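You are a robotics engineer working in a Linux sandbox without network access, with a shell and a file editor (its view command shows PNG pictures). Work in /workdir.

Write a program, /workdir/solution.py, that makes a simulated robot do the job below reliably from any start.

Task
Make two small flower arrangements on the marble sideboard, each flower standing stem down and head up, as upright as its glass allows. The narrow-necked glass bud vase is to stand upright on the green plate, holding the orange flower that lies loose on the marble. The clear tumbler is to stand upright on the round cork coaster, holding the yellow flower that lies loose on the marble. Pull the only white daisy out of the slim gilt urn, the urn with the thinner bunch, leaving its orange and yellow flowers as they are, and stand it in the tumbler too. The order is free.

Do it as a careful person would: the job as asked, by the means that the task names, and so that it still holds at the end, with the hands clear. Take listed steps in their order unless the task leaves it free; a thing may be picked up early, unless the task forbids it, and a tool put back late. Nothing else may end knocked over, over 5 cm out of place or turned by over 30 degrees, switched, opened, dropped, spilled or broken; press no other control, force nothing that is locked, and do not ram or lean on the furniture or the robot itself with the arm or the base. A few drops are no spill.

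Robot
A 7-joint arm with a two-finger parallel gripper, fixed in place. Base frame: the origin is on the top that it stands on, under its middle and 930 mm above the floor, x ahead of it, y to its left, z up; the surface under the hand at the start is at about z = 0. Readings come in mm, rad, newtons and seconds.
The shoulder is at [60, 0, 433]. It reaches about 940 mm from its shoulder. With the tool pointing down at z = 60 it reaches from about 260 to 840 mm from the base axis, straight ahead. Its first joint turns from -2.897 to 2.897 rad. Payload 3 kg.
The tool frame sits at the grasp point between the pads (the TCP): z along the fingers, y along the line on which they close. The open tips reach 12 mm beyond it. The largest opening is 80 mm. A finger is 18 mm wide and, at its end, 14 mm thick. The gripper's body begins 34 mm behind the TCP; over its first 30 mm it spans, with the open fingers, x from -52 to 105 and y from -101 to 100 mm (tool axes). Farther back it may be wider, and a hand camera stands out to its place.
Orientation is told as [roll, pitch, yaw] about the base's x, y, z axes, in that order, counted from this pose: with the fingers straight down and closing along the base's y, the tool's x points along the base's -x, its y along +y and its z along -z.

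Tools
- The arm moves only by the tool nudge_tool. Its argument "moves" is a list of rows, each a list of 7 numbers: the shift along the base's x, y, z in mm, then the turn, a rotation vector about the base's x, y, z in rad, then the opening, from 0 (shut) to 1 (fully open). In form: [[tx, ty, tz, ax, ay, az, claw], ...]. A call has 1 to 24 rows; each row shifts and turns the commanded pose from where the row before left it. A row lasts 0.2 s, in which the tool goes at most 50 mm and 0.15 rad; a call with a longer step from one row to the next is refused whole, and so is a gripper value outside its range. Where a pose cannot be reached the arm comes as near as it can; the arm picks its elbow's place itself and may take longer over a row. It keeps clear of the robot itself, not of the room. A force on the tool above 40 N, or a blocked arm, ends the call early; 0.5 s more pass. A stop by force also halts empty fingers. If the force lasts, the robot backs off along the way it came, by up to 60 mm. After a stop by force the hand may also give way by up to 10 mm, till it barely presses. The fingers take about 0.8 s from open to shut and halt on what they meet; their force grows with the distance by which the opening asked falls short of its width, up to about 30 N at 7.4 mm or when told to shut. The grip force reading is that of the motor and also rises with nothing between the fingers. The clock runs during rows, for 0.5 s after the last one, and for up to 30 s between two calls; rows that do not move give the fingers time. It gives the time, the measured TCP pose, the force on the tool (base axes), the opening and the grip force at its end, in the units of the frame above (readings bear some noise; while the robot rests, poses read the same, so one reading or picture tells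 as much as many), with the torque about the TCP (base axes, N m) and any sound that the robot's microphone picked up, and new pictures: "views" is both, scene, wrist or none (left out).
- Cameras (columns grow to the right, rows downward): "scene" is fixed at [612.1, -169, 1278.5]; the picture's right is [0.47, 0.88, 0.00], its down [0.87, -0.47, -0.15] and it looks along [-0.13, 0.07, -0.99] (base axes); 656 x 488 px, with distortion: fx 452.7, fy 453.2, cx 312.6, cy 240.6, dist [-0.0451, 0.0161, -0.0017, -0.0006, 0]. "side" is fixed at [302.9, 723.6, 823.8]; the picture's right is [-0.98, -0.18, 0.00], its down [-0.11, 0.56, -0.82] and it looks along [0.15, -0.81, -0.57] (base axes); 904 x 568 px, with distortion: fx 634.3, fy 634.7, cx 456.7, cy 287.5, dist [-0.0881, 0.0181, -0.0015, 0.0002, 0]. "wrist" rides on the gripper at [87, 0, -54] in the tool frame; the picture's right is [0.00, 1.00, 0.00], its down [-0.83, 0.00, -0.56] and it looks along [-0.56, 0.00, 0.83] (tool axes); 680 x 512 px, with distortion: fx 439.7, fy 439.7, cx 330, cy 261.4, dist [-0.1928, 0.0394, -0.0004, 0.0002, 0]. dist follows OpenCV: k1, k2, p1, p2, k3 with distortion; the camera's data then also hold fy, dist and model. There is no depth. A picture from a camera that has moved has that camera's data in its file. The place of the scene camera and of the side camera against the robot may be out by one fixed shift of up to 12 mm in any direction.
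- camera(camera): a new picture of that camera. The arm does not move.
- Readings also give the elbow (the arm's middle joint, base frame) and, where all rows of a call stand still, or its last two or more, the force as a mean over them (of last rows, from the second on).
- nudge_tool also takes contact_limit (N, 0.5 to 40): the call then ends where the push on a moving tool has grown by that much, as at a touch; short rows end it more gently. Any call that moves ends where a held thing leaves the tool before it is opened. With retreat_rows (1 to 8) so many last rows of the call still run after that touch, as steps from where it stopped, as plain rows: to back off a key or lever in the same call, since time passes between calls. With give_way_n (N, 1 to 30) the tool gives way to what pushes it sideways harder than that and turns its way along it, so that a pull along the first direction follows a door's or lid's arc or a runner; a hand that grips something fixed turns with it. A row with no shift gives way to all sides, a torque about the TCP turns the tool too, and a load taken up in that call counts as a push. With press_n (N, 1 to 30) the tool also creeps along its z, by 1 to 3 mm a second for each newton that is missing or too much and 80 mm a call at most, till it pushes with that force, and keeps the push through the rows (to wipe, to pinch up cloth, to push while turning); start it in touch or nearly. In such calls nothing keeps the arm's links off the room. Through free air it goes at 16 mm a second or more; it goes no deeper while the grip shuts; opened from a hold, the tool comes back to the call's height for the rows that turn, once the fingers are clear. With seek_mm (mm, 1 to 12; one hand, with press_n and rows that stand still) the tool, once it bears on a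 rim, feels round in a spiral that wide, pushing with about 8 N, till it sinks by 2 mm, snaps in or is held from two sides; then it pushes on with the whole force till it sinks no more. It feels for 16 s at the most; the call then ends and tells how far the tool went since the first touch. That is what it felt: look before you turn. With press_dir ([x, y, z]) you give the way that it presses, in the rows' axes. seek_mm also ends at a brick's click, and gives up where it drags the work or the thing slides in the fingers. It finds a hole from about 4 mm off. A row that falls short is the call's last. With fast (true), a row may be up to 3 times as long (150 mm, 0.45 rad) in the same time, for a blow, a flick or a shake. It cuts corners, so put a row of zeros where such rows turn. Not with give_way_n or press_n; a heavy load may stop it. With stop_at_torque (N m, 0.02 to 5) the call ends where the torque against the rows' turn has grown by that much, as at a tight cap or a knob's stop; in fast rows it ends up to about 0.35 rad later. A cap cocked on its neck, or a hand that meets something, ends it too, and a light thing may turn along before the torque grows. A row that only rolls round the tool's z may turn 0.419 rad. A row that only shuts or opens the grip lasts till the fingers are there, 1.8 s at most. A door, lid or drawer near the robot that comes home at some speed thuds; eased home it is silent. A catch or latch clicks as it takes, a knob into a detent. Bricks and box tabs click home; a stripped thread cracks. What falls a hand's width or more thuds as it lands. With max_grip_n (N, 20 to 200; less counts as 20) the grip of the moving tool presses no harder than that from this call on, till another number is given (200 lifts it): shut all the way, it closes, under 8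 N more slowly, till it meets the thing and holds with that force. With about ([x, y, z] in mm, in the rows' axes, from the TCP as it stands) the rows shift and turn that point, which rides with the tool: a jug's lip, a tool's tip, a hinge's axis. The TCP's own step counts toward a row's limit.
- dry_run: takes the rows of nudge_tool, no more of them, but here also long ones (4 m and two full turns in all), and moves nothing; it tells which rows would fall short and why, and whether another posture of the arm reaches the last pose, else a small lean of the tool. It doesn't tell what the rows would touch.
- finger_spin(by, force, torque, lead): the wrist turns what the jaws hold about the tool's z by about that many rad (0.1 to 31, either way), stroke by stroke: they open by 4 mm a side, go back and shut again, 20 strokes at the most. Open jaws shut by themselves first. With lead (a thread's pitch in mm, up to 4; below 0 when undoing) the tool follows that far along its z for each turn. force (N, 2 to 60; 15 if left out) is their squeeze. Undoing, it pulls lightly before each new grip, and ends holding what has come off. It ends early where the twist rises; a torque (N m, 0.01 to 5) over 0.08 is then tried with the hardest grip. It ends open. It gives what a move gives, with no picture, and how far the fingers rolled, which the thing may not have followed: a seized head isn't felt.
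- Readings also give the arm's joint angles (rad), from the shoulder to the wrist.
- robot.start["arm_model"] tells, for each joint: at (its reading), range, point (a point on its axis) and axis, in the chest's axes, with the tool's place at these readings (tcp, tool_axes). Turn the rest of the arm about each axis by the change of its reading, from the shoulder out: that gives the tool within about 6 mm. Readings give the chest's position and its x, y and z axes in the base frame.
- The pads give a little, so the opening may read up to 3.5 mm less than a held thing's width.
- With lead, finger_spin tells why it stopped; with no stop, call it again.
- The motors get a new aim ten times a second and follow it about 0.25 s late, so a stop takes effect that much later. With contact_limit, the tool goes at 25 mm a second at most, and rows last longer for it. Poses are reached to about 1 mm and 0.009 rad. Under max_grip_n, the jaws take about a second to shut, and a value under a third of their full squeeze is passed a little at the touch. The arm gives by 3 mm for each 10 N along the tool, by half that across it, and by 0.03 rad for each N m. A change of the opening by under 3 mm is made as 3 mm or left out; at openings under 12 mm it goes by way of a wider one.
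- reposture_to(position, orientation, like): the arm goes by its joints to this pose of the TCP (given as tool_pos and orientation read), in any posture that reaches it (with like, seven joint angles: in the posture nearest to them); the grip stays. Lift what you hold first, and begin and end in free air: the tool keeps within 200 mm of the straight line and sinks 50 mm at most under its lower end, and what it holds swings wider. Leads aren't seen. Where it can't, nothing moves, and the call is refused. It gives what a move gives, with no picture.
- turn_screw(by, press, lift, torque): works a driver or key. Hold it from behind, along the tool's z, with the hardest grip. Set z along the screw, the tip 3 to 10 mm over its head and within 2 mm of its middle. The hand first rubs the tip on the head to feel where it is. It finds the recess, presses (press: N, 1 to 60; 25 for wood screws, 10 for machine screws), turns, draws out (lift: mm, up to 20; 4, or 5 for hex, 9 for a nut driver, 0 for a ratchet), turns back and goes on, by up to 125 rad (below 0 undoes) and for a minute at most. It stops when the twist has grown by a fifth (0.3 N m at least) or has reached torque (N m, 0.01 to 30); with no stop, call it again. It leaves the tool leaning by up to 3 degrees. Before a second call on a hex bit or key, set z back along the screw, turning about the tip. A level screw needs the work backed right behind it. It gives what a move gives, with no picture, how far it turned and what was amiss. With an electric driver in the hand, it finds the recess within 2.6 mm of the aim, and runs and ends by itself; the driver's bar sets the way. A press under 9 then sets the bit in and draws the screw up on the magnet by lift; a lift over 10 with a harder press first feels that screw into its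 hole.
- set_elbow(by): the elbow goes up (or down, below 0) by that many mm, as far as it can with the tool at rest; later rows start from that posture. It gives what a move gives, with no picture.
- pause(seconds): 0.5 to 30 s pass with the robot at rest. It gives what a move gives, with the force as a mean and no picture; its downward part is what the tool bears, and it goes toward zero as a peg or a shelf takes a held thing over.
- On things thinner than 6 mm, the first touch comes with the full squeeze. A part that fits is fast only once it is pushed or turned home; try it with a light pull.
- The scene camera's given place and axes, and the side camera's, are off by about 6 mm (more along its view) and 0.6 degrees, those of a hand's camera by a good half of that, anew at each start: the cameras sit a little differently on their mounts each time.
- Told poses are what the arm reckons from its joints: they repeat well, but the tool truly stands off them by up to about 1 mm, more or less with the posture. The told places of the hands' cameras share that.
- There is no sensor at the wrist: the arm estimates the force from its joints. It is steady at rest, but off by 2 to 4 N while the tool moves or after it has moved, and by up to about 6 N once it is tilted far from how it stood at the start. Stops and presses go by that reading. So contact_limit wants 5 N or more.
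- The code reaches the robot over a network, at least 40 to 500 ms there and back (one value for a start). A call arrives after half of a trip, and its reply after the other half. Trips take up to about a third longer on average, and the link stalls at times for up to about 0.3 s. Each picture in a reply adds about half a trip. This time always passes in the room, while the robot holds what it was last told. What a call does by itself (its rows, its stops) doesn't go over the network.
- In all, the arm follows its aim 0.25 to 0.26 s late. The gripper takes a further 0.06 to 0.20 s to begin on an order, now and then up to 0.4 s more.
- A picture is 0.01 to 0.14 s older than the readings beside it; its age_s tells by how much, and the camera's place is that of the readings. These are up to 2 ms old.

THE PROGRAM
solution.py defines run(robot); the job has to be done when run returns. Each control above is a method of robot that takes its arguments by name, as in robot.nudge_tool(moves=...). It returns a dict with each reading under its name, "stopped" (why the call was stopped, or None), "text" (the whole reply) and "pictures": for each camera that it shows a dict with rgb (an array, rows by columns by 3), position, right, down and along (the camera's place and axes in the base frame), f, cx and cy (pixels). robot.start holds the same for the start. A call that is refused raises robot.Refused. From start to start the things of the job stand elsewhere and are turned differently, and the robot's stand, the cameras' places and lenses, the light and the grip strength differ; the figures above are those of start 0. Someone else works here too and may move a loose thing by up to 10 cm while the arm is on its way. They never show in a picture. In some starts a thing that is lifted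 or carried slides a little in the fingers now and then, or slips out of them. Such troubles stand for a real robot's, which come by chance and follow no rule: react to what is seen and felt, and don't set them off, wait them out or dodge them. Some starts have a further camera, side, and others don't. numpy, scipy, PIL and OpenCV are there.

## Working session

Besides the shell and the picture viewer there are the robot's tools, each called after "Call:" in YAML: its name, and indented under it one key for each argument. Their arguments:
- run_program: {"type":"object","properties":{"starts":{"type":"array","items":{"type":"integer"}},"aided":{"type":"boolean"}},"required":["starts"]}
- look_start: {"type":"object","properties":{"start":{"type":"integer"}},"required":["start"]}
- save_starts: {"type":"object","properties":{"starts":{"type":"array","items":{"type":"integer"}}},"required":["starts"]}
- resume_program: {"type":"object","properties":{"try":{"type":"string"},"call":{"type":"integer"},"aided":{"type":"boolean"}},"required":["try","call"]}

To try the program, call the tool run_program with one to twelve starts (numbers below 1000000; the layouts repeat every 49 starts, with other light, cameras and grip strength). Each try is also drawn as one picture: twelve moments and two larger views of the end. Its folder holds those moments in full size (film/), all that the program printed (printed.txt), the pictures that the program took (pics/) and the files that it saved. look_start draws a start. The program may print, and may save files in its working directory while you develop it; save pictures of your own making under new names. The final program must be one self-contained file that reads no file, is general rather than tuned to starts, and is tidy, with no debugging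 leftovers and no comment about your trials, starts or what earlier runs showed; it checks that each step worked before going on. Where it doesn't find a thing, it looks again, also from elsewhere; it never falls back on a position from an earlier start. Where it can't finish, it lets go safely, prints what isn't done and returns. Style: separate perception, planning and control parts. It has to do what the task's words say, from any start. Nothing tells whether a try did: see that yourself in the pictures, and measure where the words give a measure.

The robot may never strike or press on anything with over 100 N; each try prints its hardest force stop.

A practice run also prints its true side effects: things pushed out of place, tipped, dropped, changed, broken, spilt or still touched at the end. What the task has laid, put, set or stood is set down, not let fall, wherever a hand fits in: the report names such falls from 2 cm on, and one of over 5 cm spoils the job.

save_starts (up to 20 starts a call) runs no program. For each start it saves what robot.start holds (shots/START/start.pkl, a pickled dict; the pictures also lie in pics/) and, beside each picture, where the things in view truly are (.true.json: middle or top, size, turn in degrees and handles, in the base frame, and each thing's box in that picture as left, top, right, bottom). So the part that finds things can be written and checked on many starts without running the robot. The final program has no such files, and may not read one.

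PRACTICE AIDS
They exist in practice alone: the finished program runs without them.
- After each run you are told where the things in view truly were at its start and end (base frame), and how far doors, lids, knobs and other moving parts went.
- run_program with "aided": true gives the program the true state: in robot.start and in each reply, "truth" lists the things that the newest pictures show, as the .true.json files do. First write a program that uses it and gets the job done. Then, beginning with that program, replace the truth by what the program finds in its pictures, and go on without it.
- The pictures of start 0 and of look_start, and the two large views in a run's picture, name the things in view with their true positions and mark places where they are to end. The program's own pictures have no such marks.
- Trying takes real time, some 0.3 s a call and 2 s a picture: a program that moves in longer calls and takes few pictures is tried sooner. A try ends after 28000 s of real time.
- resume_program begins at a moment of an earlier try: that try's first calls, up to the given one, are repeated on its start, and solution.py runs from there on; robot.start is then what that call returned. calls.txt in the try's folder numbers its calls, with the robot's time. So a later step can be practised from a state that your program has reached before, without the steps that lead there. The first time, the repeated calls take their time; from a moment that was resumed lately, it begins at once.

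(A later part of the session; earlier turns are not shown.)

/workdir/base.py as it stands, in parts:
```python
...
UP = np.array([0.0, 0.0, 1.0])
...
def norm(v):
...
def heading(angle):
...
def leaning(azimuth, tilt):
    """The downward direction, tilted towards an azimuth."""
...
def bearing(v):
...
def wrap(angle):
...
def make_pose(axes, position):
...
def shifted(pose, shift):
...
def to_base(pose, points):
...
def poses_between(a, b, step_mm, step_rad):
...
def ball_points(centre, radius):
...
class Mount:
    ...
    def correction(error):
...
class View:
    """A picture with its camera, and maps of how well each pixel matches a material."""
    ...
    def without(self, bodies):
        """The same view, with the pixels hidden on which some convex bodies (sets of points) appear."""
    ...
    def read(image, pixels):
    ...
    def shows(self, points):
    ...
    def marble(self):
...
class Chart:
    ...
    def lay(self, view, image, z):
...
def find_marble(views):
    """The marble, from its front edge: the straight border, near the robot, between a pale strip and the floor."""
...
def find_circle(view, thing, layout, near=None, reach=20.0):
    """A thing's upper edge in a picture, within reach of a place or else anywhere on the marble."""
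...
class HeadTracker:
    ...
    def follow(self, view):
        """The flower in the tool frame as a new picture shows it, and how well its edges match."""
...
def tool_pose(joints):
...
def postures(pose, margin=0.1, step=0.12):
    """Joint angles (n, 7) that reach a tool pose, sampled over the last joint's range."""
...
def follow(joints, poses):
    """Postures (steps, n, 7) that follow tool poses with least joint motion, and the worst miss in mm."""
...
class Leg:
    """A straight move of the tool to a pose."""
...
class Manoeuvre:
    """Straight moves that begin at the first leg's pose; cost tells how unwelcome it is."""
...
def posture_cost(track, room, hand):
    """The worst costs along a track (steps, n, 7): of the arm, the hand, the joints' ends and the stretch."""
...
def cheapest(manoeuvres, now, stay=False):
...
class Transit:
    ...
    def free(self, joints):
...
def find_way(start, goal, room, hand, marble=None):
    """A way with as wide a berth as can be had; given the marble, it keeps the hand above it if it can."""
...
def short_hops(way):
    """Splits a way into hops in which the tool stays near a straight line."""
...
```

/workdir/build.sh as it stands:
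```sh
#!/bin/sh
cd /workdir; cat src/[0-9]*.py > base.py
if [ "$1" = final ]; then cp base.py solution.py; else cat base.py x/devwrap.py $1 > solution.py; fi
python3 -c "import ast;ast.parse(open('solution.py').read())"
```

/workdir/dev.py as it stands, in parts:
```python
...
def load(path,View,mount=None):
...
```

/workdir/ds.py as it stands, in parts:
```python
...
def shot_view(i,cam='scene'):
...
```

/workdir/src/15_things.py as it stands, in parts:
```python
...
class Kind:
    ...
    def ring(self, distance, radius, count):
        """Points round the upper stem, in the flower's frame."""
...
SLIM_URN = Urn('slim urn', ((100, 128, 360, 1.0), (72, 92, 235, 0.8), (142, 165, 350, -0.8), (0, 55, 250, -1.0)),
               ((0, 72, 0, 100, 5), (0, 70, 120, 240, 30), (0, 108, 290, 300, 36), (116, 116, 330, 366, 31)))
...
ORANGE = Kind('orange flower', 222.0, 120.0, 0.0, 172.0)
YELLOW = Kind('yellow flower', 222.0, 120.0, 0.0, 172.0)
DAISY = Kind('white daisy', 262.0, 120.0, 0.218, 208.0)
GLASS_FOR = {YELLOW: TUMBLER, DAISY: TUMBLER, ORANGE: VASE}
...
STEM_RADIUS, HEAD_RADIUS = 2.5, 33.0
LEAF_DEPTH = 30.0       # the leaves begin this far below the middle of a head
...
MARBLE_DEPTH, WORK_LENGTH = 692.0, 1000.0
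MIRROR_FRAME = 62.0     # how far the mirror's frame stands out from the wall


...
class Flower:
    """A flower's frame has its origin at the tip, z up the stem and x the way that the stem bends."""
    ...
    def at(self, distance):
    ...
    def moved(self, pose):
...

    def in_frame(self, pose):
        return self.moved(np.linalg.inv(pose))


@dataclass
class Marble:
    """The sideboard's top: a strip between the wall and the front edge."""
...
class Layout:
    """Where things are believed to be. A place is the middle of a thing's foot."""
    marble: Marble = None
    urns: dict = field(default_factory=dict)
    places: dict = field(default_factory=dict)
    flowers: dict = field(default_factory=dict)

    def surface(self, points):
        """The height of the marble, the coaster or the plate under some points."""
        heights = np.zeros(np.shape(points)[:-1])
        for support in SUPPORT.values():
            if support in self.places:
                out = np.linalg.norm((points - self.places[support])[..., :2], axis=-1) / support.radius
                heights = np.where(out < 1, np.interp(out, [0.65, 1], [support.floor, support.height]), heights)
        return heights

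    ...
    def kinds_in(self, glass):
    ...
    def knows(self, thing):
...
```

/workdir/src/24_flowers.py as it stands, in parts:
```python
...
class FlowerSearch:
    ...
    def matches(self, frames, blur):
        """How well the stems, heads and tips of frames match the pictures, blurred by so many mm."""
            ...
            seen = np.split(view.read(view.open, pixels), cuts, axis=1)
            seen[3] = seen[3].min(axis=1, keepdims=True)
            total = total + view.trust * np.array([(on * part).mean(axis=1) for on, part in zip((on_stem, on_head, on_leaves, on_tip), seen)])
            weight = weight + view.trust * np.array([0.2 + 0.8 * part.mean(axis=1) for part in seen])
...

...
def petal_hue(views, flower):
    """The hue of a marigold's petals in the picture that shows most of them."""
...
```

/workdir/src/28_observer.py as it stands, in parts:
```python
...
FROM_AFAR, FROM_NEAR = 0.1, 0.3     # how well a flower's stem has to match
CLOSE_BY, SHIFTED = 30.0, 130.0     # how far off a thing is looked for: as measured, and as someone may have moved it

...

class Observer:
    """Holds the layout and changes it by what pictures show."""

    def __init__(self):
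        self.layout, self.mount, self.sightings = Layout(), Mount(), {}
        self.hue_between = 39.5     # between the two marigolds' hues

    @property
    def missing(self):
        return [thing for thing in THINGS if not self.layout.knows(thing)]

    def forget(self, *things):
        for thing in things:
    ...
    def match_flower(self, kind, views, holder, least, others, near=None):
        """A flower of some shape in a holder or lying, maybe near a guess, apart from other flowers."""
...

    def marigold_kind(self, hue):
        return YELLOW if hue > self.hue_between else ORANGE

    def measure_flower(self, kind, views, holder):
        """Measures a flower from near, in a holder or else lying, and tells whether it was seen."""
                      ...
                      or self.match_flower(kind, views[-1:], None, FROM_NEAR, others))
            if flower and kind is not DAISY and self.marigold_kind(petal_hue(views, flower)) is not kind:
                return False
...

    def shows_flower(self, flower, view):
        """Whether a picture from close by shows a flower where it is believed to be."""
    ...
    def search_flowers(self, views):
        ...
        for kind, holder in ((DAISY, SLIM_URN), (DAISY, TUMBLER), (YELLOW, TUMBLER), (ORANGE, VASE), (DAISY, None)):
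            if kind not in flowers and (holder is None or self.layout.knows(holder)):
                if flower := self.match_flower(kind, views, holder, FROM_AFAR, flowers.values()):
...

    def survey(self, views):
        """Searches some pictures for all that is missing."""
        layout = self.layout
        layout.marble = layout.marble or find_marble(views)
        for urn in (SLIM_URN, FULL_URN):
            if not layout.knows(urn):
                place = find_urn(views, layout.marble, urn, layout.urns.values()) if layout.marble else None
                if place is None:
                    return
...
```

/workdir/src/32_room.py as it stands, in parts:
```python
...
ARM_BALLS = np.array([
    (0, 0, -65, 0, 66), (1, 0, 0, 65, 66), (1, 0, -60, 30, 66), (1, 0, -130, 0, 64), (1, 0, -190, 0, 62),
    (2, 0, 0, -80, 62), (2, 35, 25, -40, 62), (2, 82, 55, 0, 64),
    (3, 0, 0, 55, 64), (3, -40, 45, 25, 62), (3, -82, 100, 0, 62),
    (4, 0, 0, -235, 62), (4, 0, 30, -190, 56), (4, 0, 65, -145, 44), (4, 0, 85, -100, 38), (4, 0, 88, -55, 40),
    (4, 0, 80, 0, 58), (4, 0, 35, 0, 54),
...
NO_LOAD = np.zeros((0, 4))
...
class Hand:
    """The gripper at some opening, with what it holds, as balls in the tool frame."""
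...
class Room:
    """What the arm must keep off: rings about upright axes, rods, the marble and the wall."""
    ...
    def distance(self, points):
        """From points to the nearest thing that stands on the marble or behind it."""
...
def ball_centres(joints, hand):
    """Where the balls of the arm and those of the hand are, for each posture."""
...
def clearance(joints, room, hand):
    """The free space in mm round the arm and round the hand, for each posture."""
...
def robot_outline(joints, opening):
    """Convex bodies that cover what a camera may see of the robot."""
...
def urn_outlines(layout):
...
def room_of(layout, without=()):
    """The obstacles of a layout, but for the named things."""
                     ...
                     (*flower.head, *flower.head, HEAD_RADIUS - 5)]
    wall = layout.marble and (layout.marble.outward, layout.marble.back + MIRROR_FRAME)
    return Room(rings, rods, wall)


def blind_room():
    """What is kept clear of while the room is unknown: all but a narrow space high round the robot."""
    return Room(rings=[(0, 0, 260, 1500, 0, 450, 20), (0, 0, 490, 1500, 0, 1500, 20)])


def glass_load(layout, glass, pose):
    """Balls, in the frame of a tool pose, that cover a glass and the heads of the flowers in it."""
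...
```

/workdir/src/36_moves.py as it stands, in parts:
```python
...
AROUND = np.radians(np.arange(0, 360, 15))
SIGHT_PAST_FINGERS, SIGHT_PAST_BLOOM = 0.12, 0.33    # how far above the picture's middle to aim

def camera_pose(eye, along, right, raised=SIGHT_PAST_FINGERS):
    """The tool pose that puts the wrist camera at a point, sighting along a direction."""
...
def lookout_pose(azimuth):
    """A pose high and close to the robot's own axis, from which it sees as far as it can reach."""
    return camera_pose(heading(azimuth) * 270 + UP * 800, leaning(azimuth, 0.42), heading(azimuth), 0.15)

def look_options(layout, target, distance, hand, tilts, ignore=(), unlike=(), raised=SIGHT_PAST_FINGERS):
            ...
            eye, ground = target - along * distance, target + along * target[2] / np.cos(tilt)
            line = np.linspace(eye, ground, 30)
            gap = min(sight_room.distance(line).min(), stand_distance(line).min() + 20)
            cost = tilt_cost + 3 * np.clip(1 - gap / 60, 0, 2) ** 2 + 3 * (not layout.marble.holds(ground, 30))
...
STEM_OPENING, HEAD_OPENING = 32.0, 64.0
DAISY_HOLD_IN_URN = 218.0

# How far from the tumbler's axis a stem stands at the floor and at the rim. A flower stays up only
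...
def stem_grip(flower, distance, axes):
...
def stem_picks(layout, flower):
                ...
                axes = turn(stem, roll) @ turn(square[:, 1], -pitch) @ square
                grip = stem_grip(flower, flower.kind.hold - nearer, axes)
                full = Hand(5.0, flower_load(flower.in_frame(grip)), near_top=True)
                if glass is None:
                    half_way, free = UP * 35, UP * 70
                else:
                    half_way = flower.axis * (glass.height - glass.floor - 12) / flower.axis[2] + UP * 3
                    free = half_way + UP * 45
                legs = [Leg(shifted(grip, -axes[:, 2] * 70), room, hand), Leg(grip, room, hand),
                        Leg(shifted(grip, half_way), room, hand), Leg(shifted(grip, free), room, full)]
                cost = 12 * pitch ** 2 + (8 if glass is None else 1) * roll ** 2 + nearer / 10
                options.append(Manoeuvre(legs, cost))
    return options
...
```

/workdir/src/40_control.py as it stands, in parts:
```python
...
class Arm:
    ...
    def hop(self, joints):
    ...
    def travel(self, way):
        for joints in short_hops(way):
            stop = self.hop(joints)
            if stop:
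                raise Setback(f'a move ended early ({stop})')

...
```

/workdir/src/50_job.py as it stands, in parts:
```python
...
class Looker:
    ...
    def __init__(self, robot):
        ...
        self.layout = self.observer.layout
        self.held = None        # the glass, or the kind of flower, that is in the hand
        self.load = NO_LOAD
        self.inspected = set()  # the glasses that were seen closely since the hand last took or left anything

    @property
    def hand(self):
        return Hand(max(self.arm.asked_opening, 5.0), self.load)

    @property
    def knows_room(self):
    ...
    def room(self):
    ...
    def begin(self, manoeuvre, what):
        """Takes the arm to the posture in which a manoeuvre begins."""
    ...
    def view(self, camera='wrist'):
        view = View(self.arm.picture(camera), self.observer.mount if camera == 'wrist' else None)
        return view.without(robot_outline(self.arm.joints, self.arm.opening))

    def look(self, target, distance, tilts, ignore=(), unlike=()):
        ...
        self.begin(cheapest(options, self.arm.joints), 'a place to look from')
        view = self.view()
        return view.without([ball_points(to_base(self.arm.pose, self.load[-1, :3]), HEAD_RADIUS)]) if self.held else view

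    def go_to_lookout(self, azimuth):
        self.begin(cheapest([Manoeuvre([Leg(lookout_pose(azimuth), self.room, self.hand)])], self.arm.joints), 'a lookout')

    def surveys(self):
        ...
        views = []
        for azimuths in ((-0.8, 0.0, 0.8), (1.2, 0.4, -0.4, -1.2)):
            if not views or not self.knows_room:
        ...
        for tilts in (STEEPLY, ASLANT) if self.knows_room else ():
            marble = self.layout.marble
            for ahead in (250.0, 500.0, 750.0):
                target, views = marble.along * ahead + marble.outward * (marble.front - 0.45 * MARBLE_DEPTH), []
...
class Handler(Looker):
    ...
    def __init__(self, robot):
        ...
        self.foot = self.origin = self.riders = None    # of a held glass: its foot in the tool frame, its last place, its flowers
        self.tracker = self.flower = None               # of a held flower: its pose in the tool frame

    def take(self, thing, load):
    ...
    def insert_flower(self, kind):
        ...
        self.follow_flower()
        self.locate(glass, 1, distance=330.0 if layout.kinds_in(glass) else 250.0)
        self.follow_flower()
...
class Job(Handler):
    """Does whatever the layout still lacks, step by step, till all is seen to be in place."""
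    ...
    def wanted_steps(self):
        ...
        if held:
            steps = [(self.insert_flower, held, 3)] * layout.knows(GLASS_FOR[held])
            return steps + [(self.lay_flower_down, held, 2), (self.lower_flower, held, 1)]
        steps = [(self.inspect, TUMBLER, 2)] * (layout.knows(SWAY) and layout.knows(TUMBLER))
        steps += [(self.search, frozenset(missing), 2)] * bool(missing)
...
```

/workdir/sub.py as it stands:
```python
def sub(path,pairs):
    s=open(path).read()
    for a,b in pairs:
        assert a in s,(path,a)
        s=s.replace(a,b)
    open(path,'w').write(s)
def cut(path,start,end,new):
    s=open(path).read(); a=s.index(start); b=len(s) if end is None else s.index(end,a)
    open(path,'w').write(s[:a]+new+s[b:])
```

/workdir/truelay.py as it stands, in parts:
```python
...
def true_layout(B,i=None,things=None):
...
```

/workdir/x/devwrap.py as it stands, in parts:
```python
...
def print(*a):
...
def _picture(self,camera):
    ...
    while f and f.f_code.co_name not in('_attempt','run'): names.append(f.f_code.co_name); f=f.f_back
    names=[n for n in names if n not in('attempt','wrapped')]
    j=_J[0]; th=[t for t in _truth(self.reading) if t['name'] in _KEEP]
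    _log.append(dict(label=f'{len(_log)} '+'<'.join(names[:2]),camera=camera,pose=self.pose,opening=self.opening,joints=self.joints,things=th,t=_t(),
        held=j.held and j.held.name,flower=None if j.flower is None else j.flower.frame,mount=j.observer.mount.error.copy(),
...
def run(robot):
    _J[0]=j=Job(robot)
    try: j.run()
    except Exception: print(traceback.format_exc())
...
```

```bash
cd /workdir && cat > t.py <<'E'
from sub import *
sub('src/15_things.py',[
("MIRROR_FRAME = 62.0     # how far the mirror's frame stands out from the wall\n",
 "MIRROR_FRAME = 62.0     # how far the mirror's frame stands out from the wall\n"
 "SCONCE_AT = (-690.0, 110.0)     # along the wall from the slim urn, and out from the wall\n"
 "SCONCE_RING = (0, 290, 590, 1100, 20)\n"),
("    flowers: dict = field(default_factory=dict)\n","    flowers: dict = field(default_factory=dict)\n    held: object = None     # the glass, or the kind of flower, that is in the hand\n"),
("    def in_frame(self, pose):\n        return self.moved(np.linalg.inv(pose))\n",
 "    def in_frame(self, pose):\n        return self.moved(np.linalg.inv(pose))\n\n"
 "    def outline(self):\n        \"\"\"Convex bodies that cover the head and the stem.\"\"\"\n"
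 "        kind = self.kind\n"
 "        head = [kind.ring(kind.length + rise, radius, 16) for rise, radius in ((10, 20), (2, 36), (-LEAF_DEPTH, 18))]\n"
 "        stem = [kind.ring(distance, 3 * STEM_RADIUS, 6) for distance in (0, kind.knee, kind.hold)]\n"
 "        return [to_base(self.frame, np.vstack(rings)) for rings in (head, stem)]\n"),
])
sub('src/24_flowers.py',[
("            seen[3] = seen[3].min(axis=1, keepdims=True)\n","            seen[1] = np.maximum(seen[1], on_head * (kind is DAISY))    # a disc that shows is in front\n            seen[3] = seen[3].min(axis=1, keepdims=True)\n"),
])
sub('src/28_observer.py',[
("        self.hue_between = 39.5     # between the two marigolds' hues\n",""),
("if not self.layout.knows(thing)]\n\n    def forget","if not self.layout.knows(thing) and thing is not self.layout.held]\n\n    def forget"),
("""    def marigold_kind(self, hue):
        return YELLOW if hue > self.hue_between else ORANGE

""",""),
("if flower and kind is not DAISY and self.marigold_kind(petal_hue(views, flower)) is not kind:","if flower and kind is not DAISY and not may_be(kind, petal_hue(views, flower)):"),
("class Observer:","""def may_be(kind, hue):
    \"\"\"Whether a marigold of some hue may be of a kind; the backs of its petals look redder than their faces.\"\"\"
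    return hue > HUE_BETWEEN - 1.5 if kind is YELLOW else hue < HUE_BETWEEN + 1.5


class Observer:"""),
("CLOSE_BY, SHIFTED =","HUE_BETWEEN = 38.5                  # between orange and yellow petals\nCLOSE_BY, SHIFTED ="),
])
cut('src/28_observer.py',"            if kind not in flowers and (holder is None or self.layout.knows(holder)):","    def survey(self, views):",
"""            if kind in self.missing and (holder is None or self.layout.knows(holder)):
                if flower := self.match_flower(kind, views, holder, FROM_AFAR, flowers.values()):
                    flowers[kind] = flower
        wanted, lying = [kind for kind in (ORANGE, YELLOW) if kind in self.missing], []
        for kind in wanted:
            if flower := self.match_flower(kind, views, None, FROM_AFAR, [*flowers.values(), *lying]):
                lying.append(flower)
        hues = [petal_hue(views, flower) for flower in lying]
        for flower, hue in zip(lying, hues):
            kind = wanted[-1] if hue > (np.mean(hues) if len(hues) == 2 else HUE_BETWEEN) else wanted[0]
            if may_be(kind, hue):
                flowers[kind] = Flower(kind, flower.frame)

""")
sub('src/32_room.py',[
("""    wall = layout.marble and (layout.marble.outward, layout.marble.back + MIRROR_FRAME)
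    return Room(rings, rods, wall)
""","""    marble = layout.marble
    sconce = (marble.along * (layout.urns[SLIM_URN] @ marble.along + SCONCE_AT[0])
              + marble.outward * (marble.back + SCONCE_AT[1]))
    return Room(rings + [(*sconce[:2], *SCONCE_RING)], rods, (marble.outward, marble.back + MIRROR_FRAME))
"""),
("""    return Room(rings=[(0, 0, 260, 1500, 0, 450, 20), (0, 0, 490, 1500, 0, 1500, 20)])
""","""    behind = [(*heading(angle)[:2] * 480, 0, 190, 590, 1100, 20) for angle in np.radians([-110, -135, -160, 175])]
    return Room([(0, 0, 260, 1500, 0, 450, 20), (0, 0, 490, 1500, 0, 1500, 20)] + behind)
"""),
])
sub('src/36_moves.py',[
("= 0.12, 0.33 ","= 0.12, 0.39 "),
("""            line = np.linspace(eye, ground, 30)
""","""            if eye @ layout.marble.along < 60:
                continue
            line = np.linspace(eye, ground, 30)
"""),
("""                grip = stem_grip(flower, flower.kind.hold - nearer, axes)
""","""                grip = stem_grip(flower, flower.kind.hold - nearer, axes)
                tips = to_base(grip, OPEN_TIPS)
                raised = max((layout.surface(tips) + 2.0 - tips[:, 2]).max(), 0.0)
                if raised > 5.0:
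                    continue
                grip = shifted(grip, -axes[:, 2] * raised)
"""),
("* roll ** 2 + nearer / 10\n","* roll ** 2 + nearer / 10 + raised / 3\n"),
("DAISY_HOLD_IN_URN = 218.0\n","OPEN_TIPS = np.array([(x, side * (STEM_OPENING / 2 + 14), 12.0) for x in (-9, 9) for side in (-1, 1)])\nDAISY_HOLD_IN_URN = 218.0\n"),
])
sub('src/40_control.py',[
("""        for joints in short_hops(way):
            stop = self.hop(joints)
            if stop:
""","""        \"\"\"Follows a way by the joints; if something stops the arm, it goes back to where it last was free.\"\"\"
        for joints in short_hops(way):
            before = self.joints
            if stop := self.hop(joints):
                self.hop(before)
"""),
])
s=open('src/50_job.py').read()
s=s.replace("        self.held = None        # the glass, or the kind of flower, that is in the hand\n        self.load = NO_LOAD\n","        self.load = NO_LOAD     # balls that cover what is in the hand\n        self.flower = None      # a flower in the hand, in the tool frame\n")
s=s.replace("self.held","self.layout.held")
open('src/50_job.py','w').write(s)
sub('src/50_job.py',[
("        return view.without(robot_outline(self.arm.joints, self.arm.opening))\n",
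 "        in_hand = self.flower.moved(self.arm.pose).outline() if self.flower else []\n        return view.without(robot_outline(self.arm.joints, self.arm.opening) + in_hand)\n"),
("""        view = self.view()
        return view.without([ball_points(to_base(self.arm.pose, self.load[-1, :3]), HEAD_RADIUS)]) if self.layout.held else view
""","        return self.view()\n"),
("((-0.8, 0.0, 0.8), (1.2, 0.4, -0.4, -1.2))","((-0.8, 0.0, 0.8), (0.4, -0.4))"),
("        self.tracker = self.flower = None               # of a held flower: its pose in the tool frame\n","        self.tracker = None\n"),
("        self.layout.held, self.load = None, NO_LOAD\n","        self.layout.held, self.load, self.flower = None, NO_LOAD, None\n"),
("distance=330.0 if layout.kinds_in(glass) else 250.0)","distance=340.0 if layout.kinds_in(glass) else 290.0)"),
("""            steps = [(self.insert_flower, held, 3)] * layout.knows(GLASS_FOR[held])
            return steps + [(self.lay_flower_down, held, 2), (self.lower_flower, held, 1)]
""","""            step = (self.insert_flower, held, 3) if layout.knows(GLASS_FOR[held]) else (self.search, frozenset(missing), 1)
            return [step, (self.lay_flower_down, held, 2), (self.lower_flower, held, 1)]
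"""),
])
sub('x/devwrap.py',[("j.held","j.layout.held")])
E
python3 t.py && ./build.sh && cat > t.py <<'E'
from ds import *
import copy
L=lg.read('runs/020_start1')
def layout_of(e):
    T={t.name:t for t in B.THINGS+(B.SWAY,)}
    return B.Layout(B.Marble(*e['marble']),{T[k]:v for k,v in e['urns'].items()},{T[k]:v for k,v in e['places'].items()},{T[k]:B.Flower(T[k],v) for k,v in e['flowers'].items()})
def obs(e):
    o=B.Observer(); o.layout=layout_of(e); o.mount.error=e['mount']; o.mount.pose=o.mount.correction(e['mount']); return o
for k in (24,25,26,64,65,66):
    e=L[k]; o=obs(e); v=view(e,o.mount).without(B.Flower(B.YELLOW,e['flower']).moved(e['pose']).outline())
    g=B.TUMBLER if k<30 else B.VASE
    print(k,B.find_circle(v,g,o.layout,o.layout.places[g],30))
for k in (45,48,51):
    e=L[k]; o=obs(e); vs=[view(L[j],o.mount) for j in (k-2,k-1,k)]; f=o.layout.flowers[B.DAISY]
    print(o.shows_flower(f,vs[-1]),o.measure_flower(B.DAISY,vs,B.SLIM_URN),f.at(218),o.layout.flowers[B.DAISY].at(218))
# blind moves against the sconce in every layout
worst=[]
for i in range(49):
    s=pickle.load(open(f'shots/{i}/start.pkl','rb')); lay=true_layout(B,i)[0]; q=np.array(s['joint angles']); room=B.room_of(lay); sc=B.Room(room.rings[-1:]); H=B.Hand()
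    p=B.tool_pose(q); tr=B.follow(q,B.poses_between(p,B.make_pose(p[:3,:3],B.heading(B.bearing(p[:3,3]))*330+B.UP*680),20,.1))[0][:,0]; Q=[tr]; q=tr[-1]; costs=[]
    for az in (-.8,0,.8,.4,-.4):
        m=B.cheapest([B.Manoeuvre([B.Leg(B.lookout_pose(az),B.blind_room(),H)])],q); w=B.find_way(q,m.joints,B.blind_room(),H); q=m.joints; costs.append(m.cost)
        Q+=[np.linspace(a,b,15) for a,b in zip(w,w[1:])]
    Q=np.vstack(Q); a,t=B.ball_centres(Q,H)
    worst.append((min((sc.distance(a)-B.ARM_BALLS[:,4]).min(),(sc.distance(t)-H.balls[:,3]).min()),min(x.min() for x in B.clearance(Q,room,H)),max(costs)))
print(np.array(worst).T)
E
time python3 t.py
```

```text
24 Circle(centre=array([ 693.7, -233.1,   97.2]), radius=np.float64(38.25435732025902), share=np.float64(0.6388888888888888))
25 Circle(centre=array([ 694. , -233.7,   97.2]), radius=np.float64(38.4175096523047), share=np.float64(0.6666666666666666))
26 Circle(centre=array([ 694.8, -232.9,   97.2]), radius=np.float64(39.121043525863136), share=np.float64(0.625))
64 Circle(centre=array([713. , -16.7, 155.7]), radius=np.float64(10.92947794151624), share=np.float64(0.8888888888888888))
65 Circle(centre=array([712.6, -16.5, 155.7]), radius=np.float64(10.91840726218736), share=np.float64(0.8055555555555556))
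66 Circle(centre=array([712.7, -16.6, 155.7]), radius=np.float64(11.067527158277162), share=np.float64(0.9444444444444444))
True True [ 242.7 -239.4  399.3] [ 243.  -239.5  399.3]
True True [ 241.7 -239.   399.3] [ 242.7 -239.6  399.3]
True True [ 241.5 -239.3  399.3] [ 242.9 -239.5  399.3]Traceback (most recent call last):
  File "/workdir/t.py", line 22, in <module>
    m=B.cheapest([B.Manoeuvre([B.Leg(B.lookout_pose(az),B.blind_room(),H)])],q); w=B.find_way(q,m.joints,B.blind_room(),H); q=m.joints; costs.append(m.cost)
                                                                                                ^^^^^^^^
AttributeError: 'NoneType' object has no attribute 'joints'

real	0m4.315s
user	0m4.107s
sys	0m0.190s
```

```bash
cd /workdir && cat > t.py <<'E'
from ds import *
H=B.Hand(); old=B.Room(B.blind_room().rings[:2]); new=B.blind_room()
for az in (-.8,-.4,0,.4,.8):
    P=B.postures(B.lookout_pose(az)); 
    for nm,room in (('old',old),('new',new)):
        c=B.posture_cost(P[None],room,H); k=np.argmin(c.sum(0)); a,t=B.ball_centres(P[k],H)
        print(az,nm,c[:,k].round(2).tolist(),P[k].round(2).tolist(),[float(x[0].round()) for x in B.clearance(P[k],room,H)],'elbow',a[0,7],a[0,8],'tool',t[0].min(0),t[0].max(0))
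C=[]
for i in range(49):
    s=pickle.load(open(f'shots/{i}/start.pkl','rb')); lay,F=true_layout(B,i); m=lay.marble
    c=m.along*(lay.urns[B.SLIM_URN]@m.along-471)+m.outward*(m.back+235); C.append((round(np.degrees(B.bearing(c))),round(B.norm(c)),*np.round(s['tool_pos'])))
print(sorted(set(C)))
E
python3 t.py
```

```text
-0.8 old [0.02, 0.0, 0.0, 0.0] [-2.0, -0.82, 0.16, 2.09, 0.75, 2.01, 0.65] [52.0, 78.0] elbow [197.2 138.4 700.6] [ 93.4 172.5 713.7] tool [  61.2 -314.1  699.9] [ 204.7 -190.1  844.4]
-0.8 new [inf, 0.06, 2.07, 0.0] [-1.11, 1.59, -2.73, 1.9, -1.06, 2.97, -3.07] [-90.0, 27.0] elbow [ 126.2 -321.1  479.4] [ 216.6 -277.2  524.1] tool [  61.2 -314.1  699.9] [ 204.7 -190.1  844.4]
-0.4 old [0.08, 0.0, 0.0, 0.0] [-1.62, -0.89, 0.16, 2.12, 0.77, 2.06, 0.65] [49.0, 78.0] elbow [137.6 196.4 687.9] [ 28.6 191.2 701.6] tool [ 142.5 -224.6  699.9] [ 303.8 -103.3  844.4]
-0.4 new [0.08, 0.0, 0.0, 0.0] [-1.62, -0.89, 0.16, 2.12, 0.77, 2.06, 0.65] [49.0, 78.0] elbow [137.6 196.4 687.9] [ 28.6 191.2 701.6] tool [ 142.5 -224.6  699.9] [ 303.8 -103.3  844.4]
0 old [0.0, 0.0, 0.0, 0.0] [0.06, -1.06, -0.31, 2.24, 0.23, 1.6, 1.37] [63.0, 78.0] elbow [-169.4   14.2  671.3] [-179.8  -91.4  642.3] tool [ 201.3 -113.4  699.9] [362.6  -0.1 844.4]
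0 new [0.38, 0.0, 0.0, 0.0] [-1.53, -1.0, 0.25, 2.12, 0.88, 2.25, 0.53] [42.0, 75.0] elbow [123.6 232.9 659.6] [ 17.8 213.4 682.7] tool [ 201.3 -113.4  699.9] [362.6  -0.1 844.4]
0.4 old [0.0, 0.0, 0.0, 0.0] [0.22, -1.01, -0.18, 2.25, 0.4, 1.64, 1.25] [77.0, 78.0] elbow [-162.7   -8.5  677.9] [-149.4 -116.5  661.6] tool [222.4 -23.2 699.9] [364.1 103.1 844.4]
0.4 new [1.2, 0.0, 0.0, 0.0] [0.01, -0.98, -0.1, 2.23, 0.5, 1.71, 1.13] [31.0, 78.0] elbow [-154.6   44.6  681.1] [-159.7  -64.9  672.2] tool [222.4 -23.2 699.9] [364.1 103.1 844.4]
0.8 old [0.0, 0.0, 0.0, 0.0] [0.36, -0.97, -0.03, 2.23, 0.56, 1.7, 1.13] [71.0, 78.0] elbow [-158.4  -25.7  680.5] [-121.7 -129.4  677.8] tool [184.6  67.6 699.9] [308.2 213.  844.4]
0.8 new [0.32, 0.0, 0.0, 0.0] [0.12, -0.97, 0.05, 2.22, 0.67, 1.8, 1.01] [43.0, 78.0] elbow [-161.4   32.9  676.9] [-144.6  -75.7  682.2] tool [184.6  67.6 699.9] [308.2 213.  844.4]
[(-179, 349, np.float64(65.0), np.float64(-415.0), np.float64(592.0)), (-179, 349, np.float64(150.0), np.float64(-464.0), np.float64(616.0)), (-179, 349, np.float64(289.0), np.float64(-239.0), np.float64(593.0)), (-179, 349, np.float64(483.0), np.float64(-198.0), np.float64(576.0)), (-173, 317, np.float64(-36.0), np.float64(-380.0), np.float64(574.0)), (-173, 317, np.float64(185.0), np.float64(-443.0), np.float64(591.0)), (-173, 317, np.float64(208.0), np.float64(-458.0), np.float64(577.0)), (-173, 317, np.float64(432.0), np.float64(-76.0), np.float64(645.0)), (-168, 357, np.float64(-74.0), np.float64(-422.0), np.float64(571.0)), (-168, 357, np.float64(-6.0), np.float64(-453.0), np.float64(590.0)), (-168, 357, np.float64(3.0), np.float64(-418.0), np.float64(598.0)), (-168, 357, np.float64(65.0), np.float64(-421.0), np.float64(591.0)), (-168, 357, np.float64(135.0), np.float64(-460.0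), np.float64(557.0)), (-168, 357, np.float64(142.0), np.float64(-345.0), np.float64(570.0)), (-168, 357, np.float64(147.0), np.float64(-422.0), np.float64(640.0)), (-168, 357, np.float64(184.0), np.float64(-396.0), np.float64(656.0)), (-168, 357, np.float64(198.0), np.float64(-403.0), np.float64(561.0)), (-168, 357, np.float64(241.0), np.float64(-333.0), np.float64(635.0)), (-168, 357, np.float64(264.0), np.float64(-478.0), np.float64(602.0)), (-168, 357, np.float64(334.0), np.float64(-180.0), np.float64(646.0)), (-168, 357, np.float64(338.0), np.float64(-348.0), np.float64(561.0)), (-168, 357, np.float64(347.0), np.float64(-339.0), np.float64(588.0)), (-168, 357, np.float64(347.0), np.float64(-284.0), np.float64(609.0)), (-168, 357, np.float64(379.0), np.float64(-196.0), np.float64(615.0)), (-168, 357, np.float64(388.0), np.float64(-189.0), np.float64(575.0)), (-168, 357, np.float64(389.0), np.float64(-379.0), np.float64(610.0)), (-168, 357, np.float64(425.0), np.float64(-171.0), np.float64(640.0)), (-168, 357, np.float64(458.0), np.float64(-311.0), np.float64(646.0)), (-135, 421, np.float64(237.0), np.float64(-308.0), np.float64(612.0)), (-135, 421, np.float64(388.0), np.float64(-60.0), np.float64(562.0)), (-135, 421, np.float64(399.0), np.float64(108.0), np.float64(561.0)), (-135, 421, np.float64(444.0), np.float64(-331.0), np.float64(628.0)), (-135, 421, np.float64(444.0), np.float64(136.0), np.float64(649.0)), (-135, 421, np.float64(445.0), np.float64(-298.0), np.float64(615.0)), (-135, 421, np.float64(447.0), np.float64(-104.0), np.float64(612.0)), (-135, 421, np.float64(484.0), np.float64(-107.0), np.float64(574.0)), (-129, 387, np.float64(360.0), np.float64(-274.0), np.float64(653.0)), (-129, 387, np.float64(407.0), np.float64(93.0), np.float64(621.0)), (-129, 387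, np.float64(409.0), np.float64(105.0), np.float64(626.0)), (-129, 387, np.float64(479.0), np.float64(8.0), np.float64(651.0)), (-128, 317, np.float64(332.0), np.float64(-354.0), np.float64(615.0)), (-128, 317, np.float64(408.0), np.float64(-60.0), np.float64(622.0)), (-128, 317, np.float64(432.0), np.float64(-12.0), np.float64(590.0)), (-123, 358, np.float64(275.0), np.float64(-254.0), np.float64(560.0)), (-123, 358, np.float64(402.0), np.float64(82.0), np.float64(563.0)), (-123, 358, np.float64(429.0), np.float64(43.0), np.float64(570.0)), (-123, 358, np.float64(505.0), np.float64(4.0), np.float64(611.0)), (-78, 357, np.float64(346.0), np.float64(433.0), np.float64(578.0)), (-78, 357, np.float64(362.0), np.float64(255.0), np.float64(564.0))]
```

```bash
cd /workdir && cat > t.py <<'E'
from sub import *
sub('src/32_room.py',[("""    behind = [(*heading(angle)[:2] * 480, 0, 190, 590, 1100, 20) for angle in np.radians([-110, -135, -160, 175])]
""","""    behind = [(*heading(angle)[:2] * 430, 0, 130, 590, 1100, 20) for angle in np.radians([-100, -125, -150, -175])]
""")])
sub('src/36_moves.py',[("camera_pose(heading(azimuth) * 270 + UP * 800, leaning(azimuth, 0.42), heading(azimuth), 0.15)","camera_pose(heading(0.5 * azimuth + 0.1) * 320 + UP * 800, leaning(azimuth, 0.4), heading(azimuth), 0.15)")])
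sub('src/50_job.py',[("((-0.8, 0.0, 0.8), (0.4, -0.4))","((-1.0, -0.1, 0.9), (0.4, -0.6))")])
E
python3 t.py; ./build.sh; cat > t.py <<'E'
from ds import *
worst=[]; cov=[]
for i in range(49):
    s=pickle.load(open(f'shots/{i}/start.pkl','rb')); lay=true_layout(B,i)[0]; q=np.array(s['joint angles']); room=B.room_of(lay); sc=B.Room(room.rings[-1:]); H=B.Hand()
    p=B.tool_pose(q); tr=B.follow(q,B.poses_between(p,B.make_pose(p[:3,:3],B.heading(np.clip(B.bearing(p[:3,3]),-.7,.7))*340+B.UP*690),20,.1))[0][:,0]; Q=[tr]; q=tr[-1]; costs=[]
    pts=np.array([lay.places[t]+B.UP*t.height for t in (B.VASE,B.TUMBLER,B.PLATE,B.COASTER)]+[f.head for f in lay.flowers.values()]+[lay.urns[B.FULL_URN]+B.UP*340-lay.marble.along*150]); seen=np.zeros(len(pts))
    for az in (-1,-.1,.9,.4,-.6):
        m=B.cheapest([B.Manoeuvre([B.Leg(B.lookout_pose(az),B.blind_room(),H)])],q); w=B.find_way(q,m.joints,B.blind_room(),H); q=m.joints; costs.append(m.cost)
        Q+=[np.linspace(a,b,15) for a,b in zip(w,w[1:])]
        if len(costs)<4:
            pic=dict(s['pictures']['wrist']); T=B.lookout_pose(az)@np.linalg.inv(p)
            pic['position']=B.to_base(T,pic['position'])
            for k in ('right','down','along'): pic[k]=T[:3,:3]@pic[k]
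            v=B.View(pic).without(B.robot_outline(q,80)); sh=v.shows(pts); sh[:6]&=v.without(B.urn_outlines(lay)).shows(pts[:6]); seen+=sh
    Q=np.vstack(Q); a,t=B.ball_centres(Q,H); cov.append(seen)
    worst.append((min((sc.distance(a)-B.ARM_BALLS[:,4]).min(),(sc.distance(t)-H.balls[:,3]).min()),min(x.min() for x in B.clearance(Q,room,H)),max(costs)))
print(np.array(worst).T.round()); print(np.array(cov).T.astype(int))
E
time python3 t.py
```

```text
[[ 42.  56.  56.  56.  56.  56.  42.  56.  56.  55.  56.  56.  52.  56.  56.  56.  56.  56.  56.  56.  49.  56.  56.  56.  56.  56.  56.  56.  56.  56.  56.  56.  56.  56.  56.  56.  56.  42.  56.  56.  56.  56.  49.
   56.  56.  56.  56. -23. -23.]
 [-23.  30.  29.  20.  29.  30.  30.  27.  24.  30.  30.  24.  30.  27.  28.  30.  30.  30.  30.  15.  30.  30.  30.  18.  30.  26.  30.  24.  19.  28.  24.  30.  30.  29.  29.  26.  30.  30.  30.  30.  29.  16.  14.
   30.  30.  30.  30. -23. -23.]
 [  2.   2.   2.   2.   2.   2.   2.   2.   2.   2.   2.   2.   2.   2.   2.   2.   2.   2.   2.   2.   2.   2.   2.   2.   2.   2.   2.   2.   2.   2.   2.   2.   2.   2.   2.   2.   2.   2.   2.   2.   2.   2.   2.
    2.   2.   2.   2.   2.   2.]]
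[[1 2 1 2 2 1 2 1 2 1 2 1 2 2 1 1 1 2 1 1 2 1 3 1 1 2 1 1 1 1 1 1 1 2 3 1 2 2 1 1 2 1 3 2 1 2 1 1 1]
 [1 1 1 1 2 1 1 1 1 1 1 2 1 1 1 1 2 1 1 1 1 1 2 1 2 1 1 1 1 2 2 1 1 1 1 1 1 1 1 1 1 1 1 1 2 1 1 1 1]
 [2 2 2 2 2 2 2 2 2 2 2 2 2 2 2 2 2 2 2 2 2 2 3 2 2 2 2 2 2 2 2 2 2 2 2 2 2 2 2 2 2 2 3 2 2 2 2 1 1]
 [2 2 2 3 1 2 3 2 2 2 2 1 2 2 2 2 1 3 1 2 2 2 3 2 2 2 2 2 2 1 1 2 2 2 2 1 1 2 2 2 2 2 2 3 1 2 2 2 1]
 [3 3 3 3 3 3 3 3 3 3 3 3 3 3 3 3 3 3 3 3 3 3 3 3 3 3 3 3 3 3 3 3 3 3 3 3 3 3 3 3 3 3 3 3 3 3 3 2 2]
 [3 3 3 3 3 3 3 3 3 3 3 3 3 3 3 3 3 3 3 3 3 3 3 3 3 3 3 3 3 3 3 3 3 3 3 3 3 3 3 3 3 3 3 3 3 3 3 1 1]
 [1 1 0 0 0 0 1 0 1 0 0 0 1 0 0 0 0 1 0 0 1 0 1 0 0 0 0 0 0 0 0 0 0 0 0 0 0 1 0 0 0 0 0 1 0 1 0 3 3]
 [1 1 1 1 1 1 1 1 1 1 1 1 1 1 1 1 1 1 1 1 1 1 1 1 1 1 1 1 1 1 1 1 1 1 1 1 1 1 1 1 1 1 1 1 1 1 1 1 1]]
real	1m38.490s
user	1m28.796s
sys	0m0.380s
```

```bash
cd /workdir && cat > t.py <<'E'
from ds import *
out=[]
for i in range(60):
    lay=true_layout(B,i)[0]; m=B.find_marble([shot_view(i)])
    out.append((np.nan,np.nan) if m is None else (np.degrees(B.wrap(B.bearing(m.outward)-B.bearing(lay.marble.outward))),m.front-lay.marble.front))
print(np.array(out).T)
E
time python3 t.py
```

```text
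[[ -0.3   0.1  -0.1   0.1   0.1  -0.1  -0.3  -0.5   0.1  -0.5  -0.9  -0.1   0.1   0.1  -0.1  -0.1  -0.5   0.9  -0.1  -0.1   0.1 -13.7   0.1   0.3  -0.5   0.1  -0.5  -0.5  -0.1  -0.1   0.3  -0.1  -0.9   0.1   0.1  -0.1
    0.3   0.1  -0.5  -0.5   0.1  -0.5   0.1   0.9  -0.1   0.1  -0.9  -0.1  -0.9  -0.3  -0.7  -0.1   0.1   0.1  -0.1  -0.3  -0.1   0.1  -0.1  -0.1]
 [-12.   12.   23.6 -10.   -2.   19.8 -12.   -6.2   0.    7.8  21.6  -4.2  14.  -24.    5.8   5.8  15.6 -16.   -0.2 -14.4   4.  107.8   0.   -0.2  13.6   4.    7.6  -8.2  -4.2  -0.2  -6.2   9.6   5.6 -10.    4.  -10.2
    3.8  -4.   -6.2  -8.2  12.   -8.2  -6.  -28.  -18.2 -14.   -2.2 -12.2   9.8  14.   18.  -14.4 -30.    0.   -4.2 -12.    5.8   0.   -4.2  -0.4]]
real	0m13.120s
user	0m12.340s
sys	0m0.415s
```

```bash
cd /workdir && cat > t.py <<'E'
from sub import *
sub('src/36_moves.py',[("camera_pose(heading(0.5 * azimuth + 0.1) * 320 + UP * 800, leaning(azimuth, 0.4), heading(azimuth), 0.15)","camera_pose(heading(azimuth) * 280 + UP * 800, leaning(azimuth, 0.42), heading(azimuth), 0.15)")])
cut('src/32_room.py',"def blind_room():","def glass_load",'''def blind_room(marble):
    """What is kept clear of till the urns are found: all but a narrow space high round the robot."""
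    sconce = -420 * marble.along - 375 * marble.outward
    return Room([(0, 0, 260, 1500, 0, 450, 20), (0, 0, 490, 1500, 0, 1500, 20), (*sconce[:2], *SCONCE_RING)])


''')
sub('src/50_job.py',[("blind_room()","blind_room(self.marble)"),
("""        self.inspected = set()  # the glasses that were seen closely since the hand last took or left anything
""","""        self.inspected = set()  # the glasses that were seen closely since the hand last took or left anything
        self.rough_marble = find_marble([self.view('scene')]) or Marble(heading(np.pi / 2), 0.0)

    @property
    def marble(self):
        return self.layout.marble or self.rough_marble
"""),
("""    def go_to_lookout(self, azimuth):
        self.begin(cheapest([Manoeuvre([Leg(lookout_pose(azimuth), self.room, self.hand)])], self.arm.joints), 'a lookout')
""","""    def go_to_lookout(self, aside):
        pose = lookout_pose(bearing(self.marble.along) + aside)
        self.begin(cheapest([Manoeuvre([Leg(pose, self.room, self.hand)])], self.arm.joints), 'a lookout')
"""),
("""        for azimuths in ((-1.0, -0.1, 0.9), (0.4, -0.6)):
            if not views or not self.knows_room:
                for azimuth in azimuths:
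                    self.go_to_lookout(azimuth)
""","""        for lookouts in ((-0.7, 0.0), (0.45, -0.35)):
            if not views or not self.knows_room:
                for aside in lookouts:
                    self.go_to_lookout(aside)
"""),
("            marble = self.layout.marble\n            for ahead","            marble = self.marble\n            for ahead"),
])
sub('x/devwrap.py',[("""    names=[n for n in names if n not in('attempt','wrapped')]
""","""    names=[n for n in names if n not in('attempt','wrapped')]
    if _J[0] is None: _J[0]=sys._getframe(1).f_locals['self']
"""),("    _J[0]=j=Job(robot)\n","    j=Job(robot)\n")])
E
python3 t.py; ./build.sh; cat > t.py <<'E'
from ds import *
worst=[]; cov=[]
for i in list(range(0,49,3))+[47]:
    s=pickle.load(open(f'shots/{i}/start.pkl','rb')); lay=true_layout(B,i)[0]; q=np.array(s['joint angles']); room=B.room_of(lay); sc=B.Room(room.rings[-1:]); H=B.Hand()
    m0=B.find_marble([shot_view(i)]); br=B.blind_room(m0)
    p=B.tool_pose(q); tr=B.follow(q,B.poses_between(p,B.make_pose(p[:3,:3],B.heading(B.bearing(p[:3,3]))*330+B.UP*680),20,.1))[0][:,0]; Q=[tr]; q=tr[-1]; costs=[]
    pts=np.array([lay.places[t]+B.UP*t.height for t in (B.VASE,B.TUMBLER,B.PLATE,B.COASTER)]+[f.head for f in lay.flowers.values()]+[lay.urns[B.FULL_URN]+B.UP*340-lay.marble.along*150]); seen=np.zeros(len(pts))
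    for az in np.array((-.7,0,.45,-.35))+B.bearing(m0.along):
        m=B.cheapest([B.Manoeuvre([B.Leg(B.lookout_pose(az),br,H)])],q); w=B.find_way(q,m.joints,br,H); q=m.joints; costs.append(m.cost)
        Q+=[np.linspace(a,b,15) for a,b in zip(w,w[1:])]
        if len(costs)<3:
            pic=dict(s['pictures']['wrist']); T=B.lookout_pose(az)@np.linalg.inv(p)
            pic['position']=B.to_base(T,pic['position'])
            for k in ('right','down','along'): pic[k]=T[:3,:3]@pic[k]
            v=B.View(pic).without(B.robot_outline(q,80)); sh=v.shows(pts); sh[:6]&=v.without(B.urn_outlines(lay)).shows(pts[:6]); seen+=sh
    Q=np.vstack(Q); a,t=B.ball_centres(Q,H); cov.append(seen)
    worst.append((min((sc.distance(a)-B.ARM_BALLS[:,4]).min(),(sc.distance(t)-H.balls[:,3]).min()),min(x.min() for x in B.clearance(Q,room,H)),max(costs)))
print(np.array(worst).T.round()); print(np.array(cov).T.astype(int))
E
time python3 t.py
```

```text
[[ 27.  83.  27.  37.  51.  67. 119.  51. 119.  84.  61.  53. 119. 119.  59.  50.  83.  71.]
 [-25.  12.  27.  30.  30.  45.  25.  38.  49.  13.  14.  30.  31.  45.   4.  30.  78.  71.]
 [  2.   2.   2.   1.   2.   1.   0.   1.   0.   0.   0.   2.   0.   0.   2.   2.   0.   0.]]
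[[1 1 1 1 2 2 2 1 0 2 2 1 1 1 2 2 1 1]
 [1 2 2 1 1 1 2 1 1 1 1 1 2 2 1 1 1 1]
 [1 1 1 1 1 1 1 1 1 1 1 1 1 1 1 1 1 1]
 [2 2 2 2 2 2 2 1 2 2 2 2 2 2 2 2 2 2]
 [1 2 1 2 2 2 2 1 1 2 2 2 2 2 2 2 2 2]
 [1 2 1 1 1 1 1 1 1 1 1 2 1 1 2 1 1 1]
 [1 1 1 1 1 1 1 1 1 1 1 1 1 1 1 1 1 1]
 [1 1 1 1 1 1 1 1 1 1 1 1 1 1 1 1 1 1]]
real	0m22.654s
user	0m21.931s
sys	0m0.164s
```

```bash
cd /workdir && python3 - <<'E'
from sub import *
sub('src/32_room.py',[("""    return Room([(0, 0, 260, 1500, 0, 450, 20), (0, 0, 490, 1500, 0, 1500, 20), (*sconce[:2], *SCONCE_RING)])
""","""    rings = [(0, 0, 260, 1500, 0, 450, 20), (0, 0, 490, 1500, 0, 1500, 20), (*sconce[:2], *SCONCE_RING)]
    return Room(rings, wall=(marble.outward, min(marble.back + MIRROR_FRAME + 20, -400)))
""")])
E
./build.sh; cat > brief.sh <<'E'
#!/bin/sh
# the steps, setbacks and key figures of runs
for r in "$@"; do echo "== $r"; grep -v -E '^   \[|spot .* True|lies_still True|shows_flower True|true in hand' $r/dev.txt | sed -e 's/ mount .*//' -e 's/stopped in row.*as was asked.*/contact/' -e 's/  */ /g' | cut -c1-150; done
E
chmod +x brief.sh
```

```text
(no output)
```

Call:
run_program:
  starts: [1,2]
  aided: true

```text
start 1: the program ran to its end; ended at 885 s after 507 calls; force stops 0; side effects: none; picture: runs/022_start1/film.png
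truly, at the start (base frame, mm): spare silk marigold middle [480.0, -16.0, 13.0], turned 180.0 degrees; bud vase top [487.0, -188.0, 12.0], turned 88.0 degrees; bud vase middle [487.0, -188.0, 75.0], turned 88.0 degrees; side plate top [712.0, -17.0, 6.0], turned 103.0 degrees; tumbler middle [902.0, -102.0, 46.0], turned -102.0 degrees; coaster top [691.0, -234.0, 6.0], turned 20.0 degrees; silk daisy middle [238.0, -235.0, 319.0], turned -180.0 degrees; tumbler top [902.0, -102.0, 12.0], turned -102.0 degrees; spare silk marigold middle [360.0, -16.0, 13.0], turned 180.0 degrees; silk marigold middle [323.0, -192.0, 289.0], turned -180.0 degrees; silk marigold middle [250.0, -178.0, 278.0], turned 180.0 degrees; silk marigold middle [343.0, -226.0, 288.0], turned 180.0 degrees; silk marigold middle [276.0, -180.0, 251.0], turned 180.0 degrees; silk marigold middle [350.0, -216.0, 251.0], turned 180.0 degrees; silk marigold middle [223.0, -184.0, 252.0], turned 179.0 degrees; silk marigold middle [353.0, -293.0, 282.0], turned -180.0 degrees
truly, at the end (base frame, mm): spare silk marigold middle [713.0, -18.0, 133.0], turned 29.0 degrees; bud vase top [711.0, -17.0, 18.0], turned 111.0 degrees; bud vase middle [711.0, -17.0, 81.0], turned 111.0 degrees; side plate top [712.0, -17.0, 6.0], turned 103.0 degrees; tumbler middle [693.0, -232.0, 52.0], turned -77.0 degrees; coaster top [691.0, -234.0, 6.0], turned 20.0 degrees; silk daisy middle [421.0, -213.0, 0.0], turned 168.0 degrees; tumbler top [693.0, -232.0, 18.0], turned -77.0 degrees; spare silk marigold middle [715.0, -268.0, 108.0], turned 93.0 degrees; silk marigold middle [323.0, -192.0, 289.0], turned -180.0 degrees; silk marigold middle [250.0, -178.0, 278.0], turned 180.0 degrees; silk marigold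 middle [343.0, -226.0, 288.0], turned 180.0 degrees; silk marigold middle [195.0, -233.0, 287.0], turned -180.0 degrees; silk marigold middle [276.0, -180.0, 251.0], turned 180.0 degrees; silk marigold middle [353.0, -293.0, 282.0], turned -180.0 degrees
truly, parts that move: silver drawer slides from 0 (shut) to 400 (open) mm: 0 at the start, 0 to 0 on the way, 0 at the end; drawer key turns from 0 (shut) to 90 (open) degrees: -0 at the start, -0 to -0 on the way, -0 at the end; silver drawer ring turns from 0 (shut) to 120 (open) degrees: 0 at the start, 0 to 0 on the way, 0 at the end

start 2: the program ran to its end; ended at 1115 s after 511 calls; force stops 0; side effects: spare flower on the floor; spare flower was dropped, not set down; picture: runs/022_start2/film.png
truly, at the start (base frame, mm): spare silk marigold middle [364.0, -315.0, 13.0], turned 135.0 degrees; bud vase top [245.0, -445.0, 12.0], turned 155.0 degrees; bud vase middle [245.0, -445.0, 75.0], turned 155.0 degrees; side plate top [588.0, -462.0, 6.0], turned 44.0 degrees; tumbler middle [509.0, -668.0, 46.0], turned -55.0 degrees; coaster top [366.0, -622.0, 6.0], turned 179.0 degrees; silk daisy middle [38.0, -299.0, 319.0], turned 135.0 degrees; tumbler top [509.0, -668.0, 12.0], turned -55.0 degrees; spare silk marigold middle [279.0, -230.0, 13.0], turned 135.0 degrees
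truly, at the end (base frame, mm): spare silk marigold middle [588.0, -465.0, 133.0], turned -8.0 degrees; bud vase top [589.0, -463.0, 18.0], turned -155.0 degrees; bud vase middle [589.0, -463.0, 81.0], turned -155.0 degrees; side plate top [588.0, -462.0, 6.0], turned 44.0 degrees; tumbler middle [366.0, -625.0, 52.0], turned -54.0 degrees; coaster top [367.0, -622.0, 6.0], turned 179.0 degrees; silk daisy middle [438.0, -407.0, 41.0], turned -115.0 degrees; tumbler top [366.0, -625.0, 18.0], turned -54.0 degrees; spare silk marigold middle [589.0, -278.0, -917.0], turned -7.0 degrees; silk marigold middle [128.0, -329.0, 289.0], turned 135.0 degrees; silk marigold middle [118.0, -367.0, 288.0], turned 135.0 degrees; silk marigold middle [87.0, -268.0, 278.0], turned 135.0 degrees; silk marigold middle [9.0, -267.0, 287.0], turned 135.0 degrees; silk marigold middle [78.0, -421.0, 282.0], turned 135.0 degrees; silk marigold middle [104.0, -287.0, 251.0], turned 135.0 degrees; silk marigold middle [35.0, -434.0, 285.0], turned 135.0 degrees
truly, parts that move: drawer key turns from 0 (shut) to 90 (open) degrees: -0 at the start, -0 to -0 on the way, -0 at the end; silver drawer slides from 0 (shut) to 400 (open) mm: 0 at the start, 0 to 0 on the way, 0 at the end; silver drawer ring turns from 0 (shut) to 120 (open) degrees: 0 at the start, 0 to 0 on the way, 0 at the end; candle drawer ring turns from 0 (shut) to 120 (open) degrees: 0 at the start, 0 to 0 on the way, 0 at the end
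```

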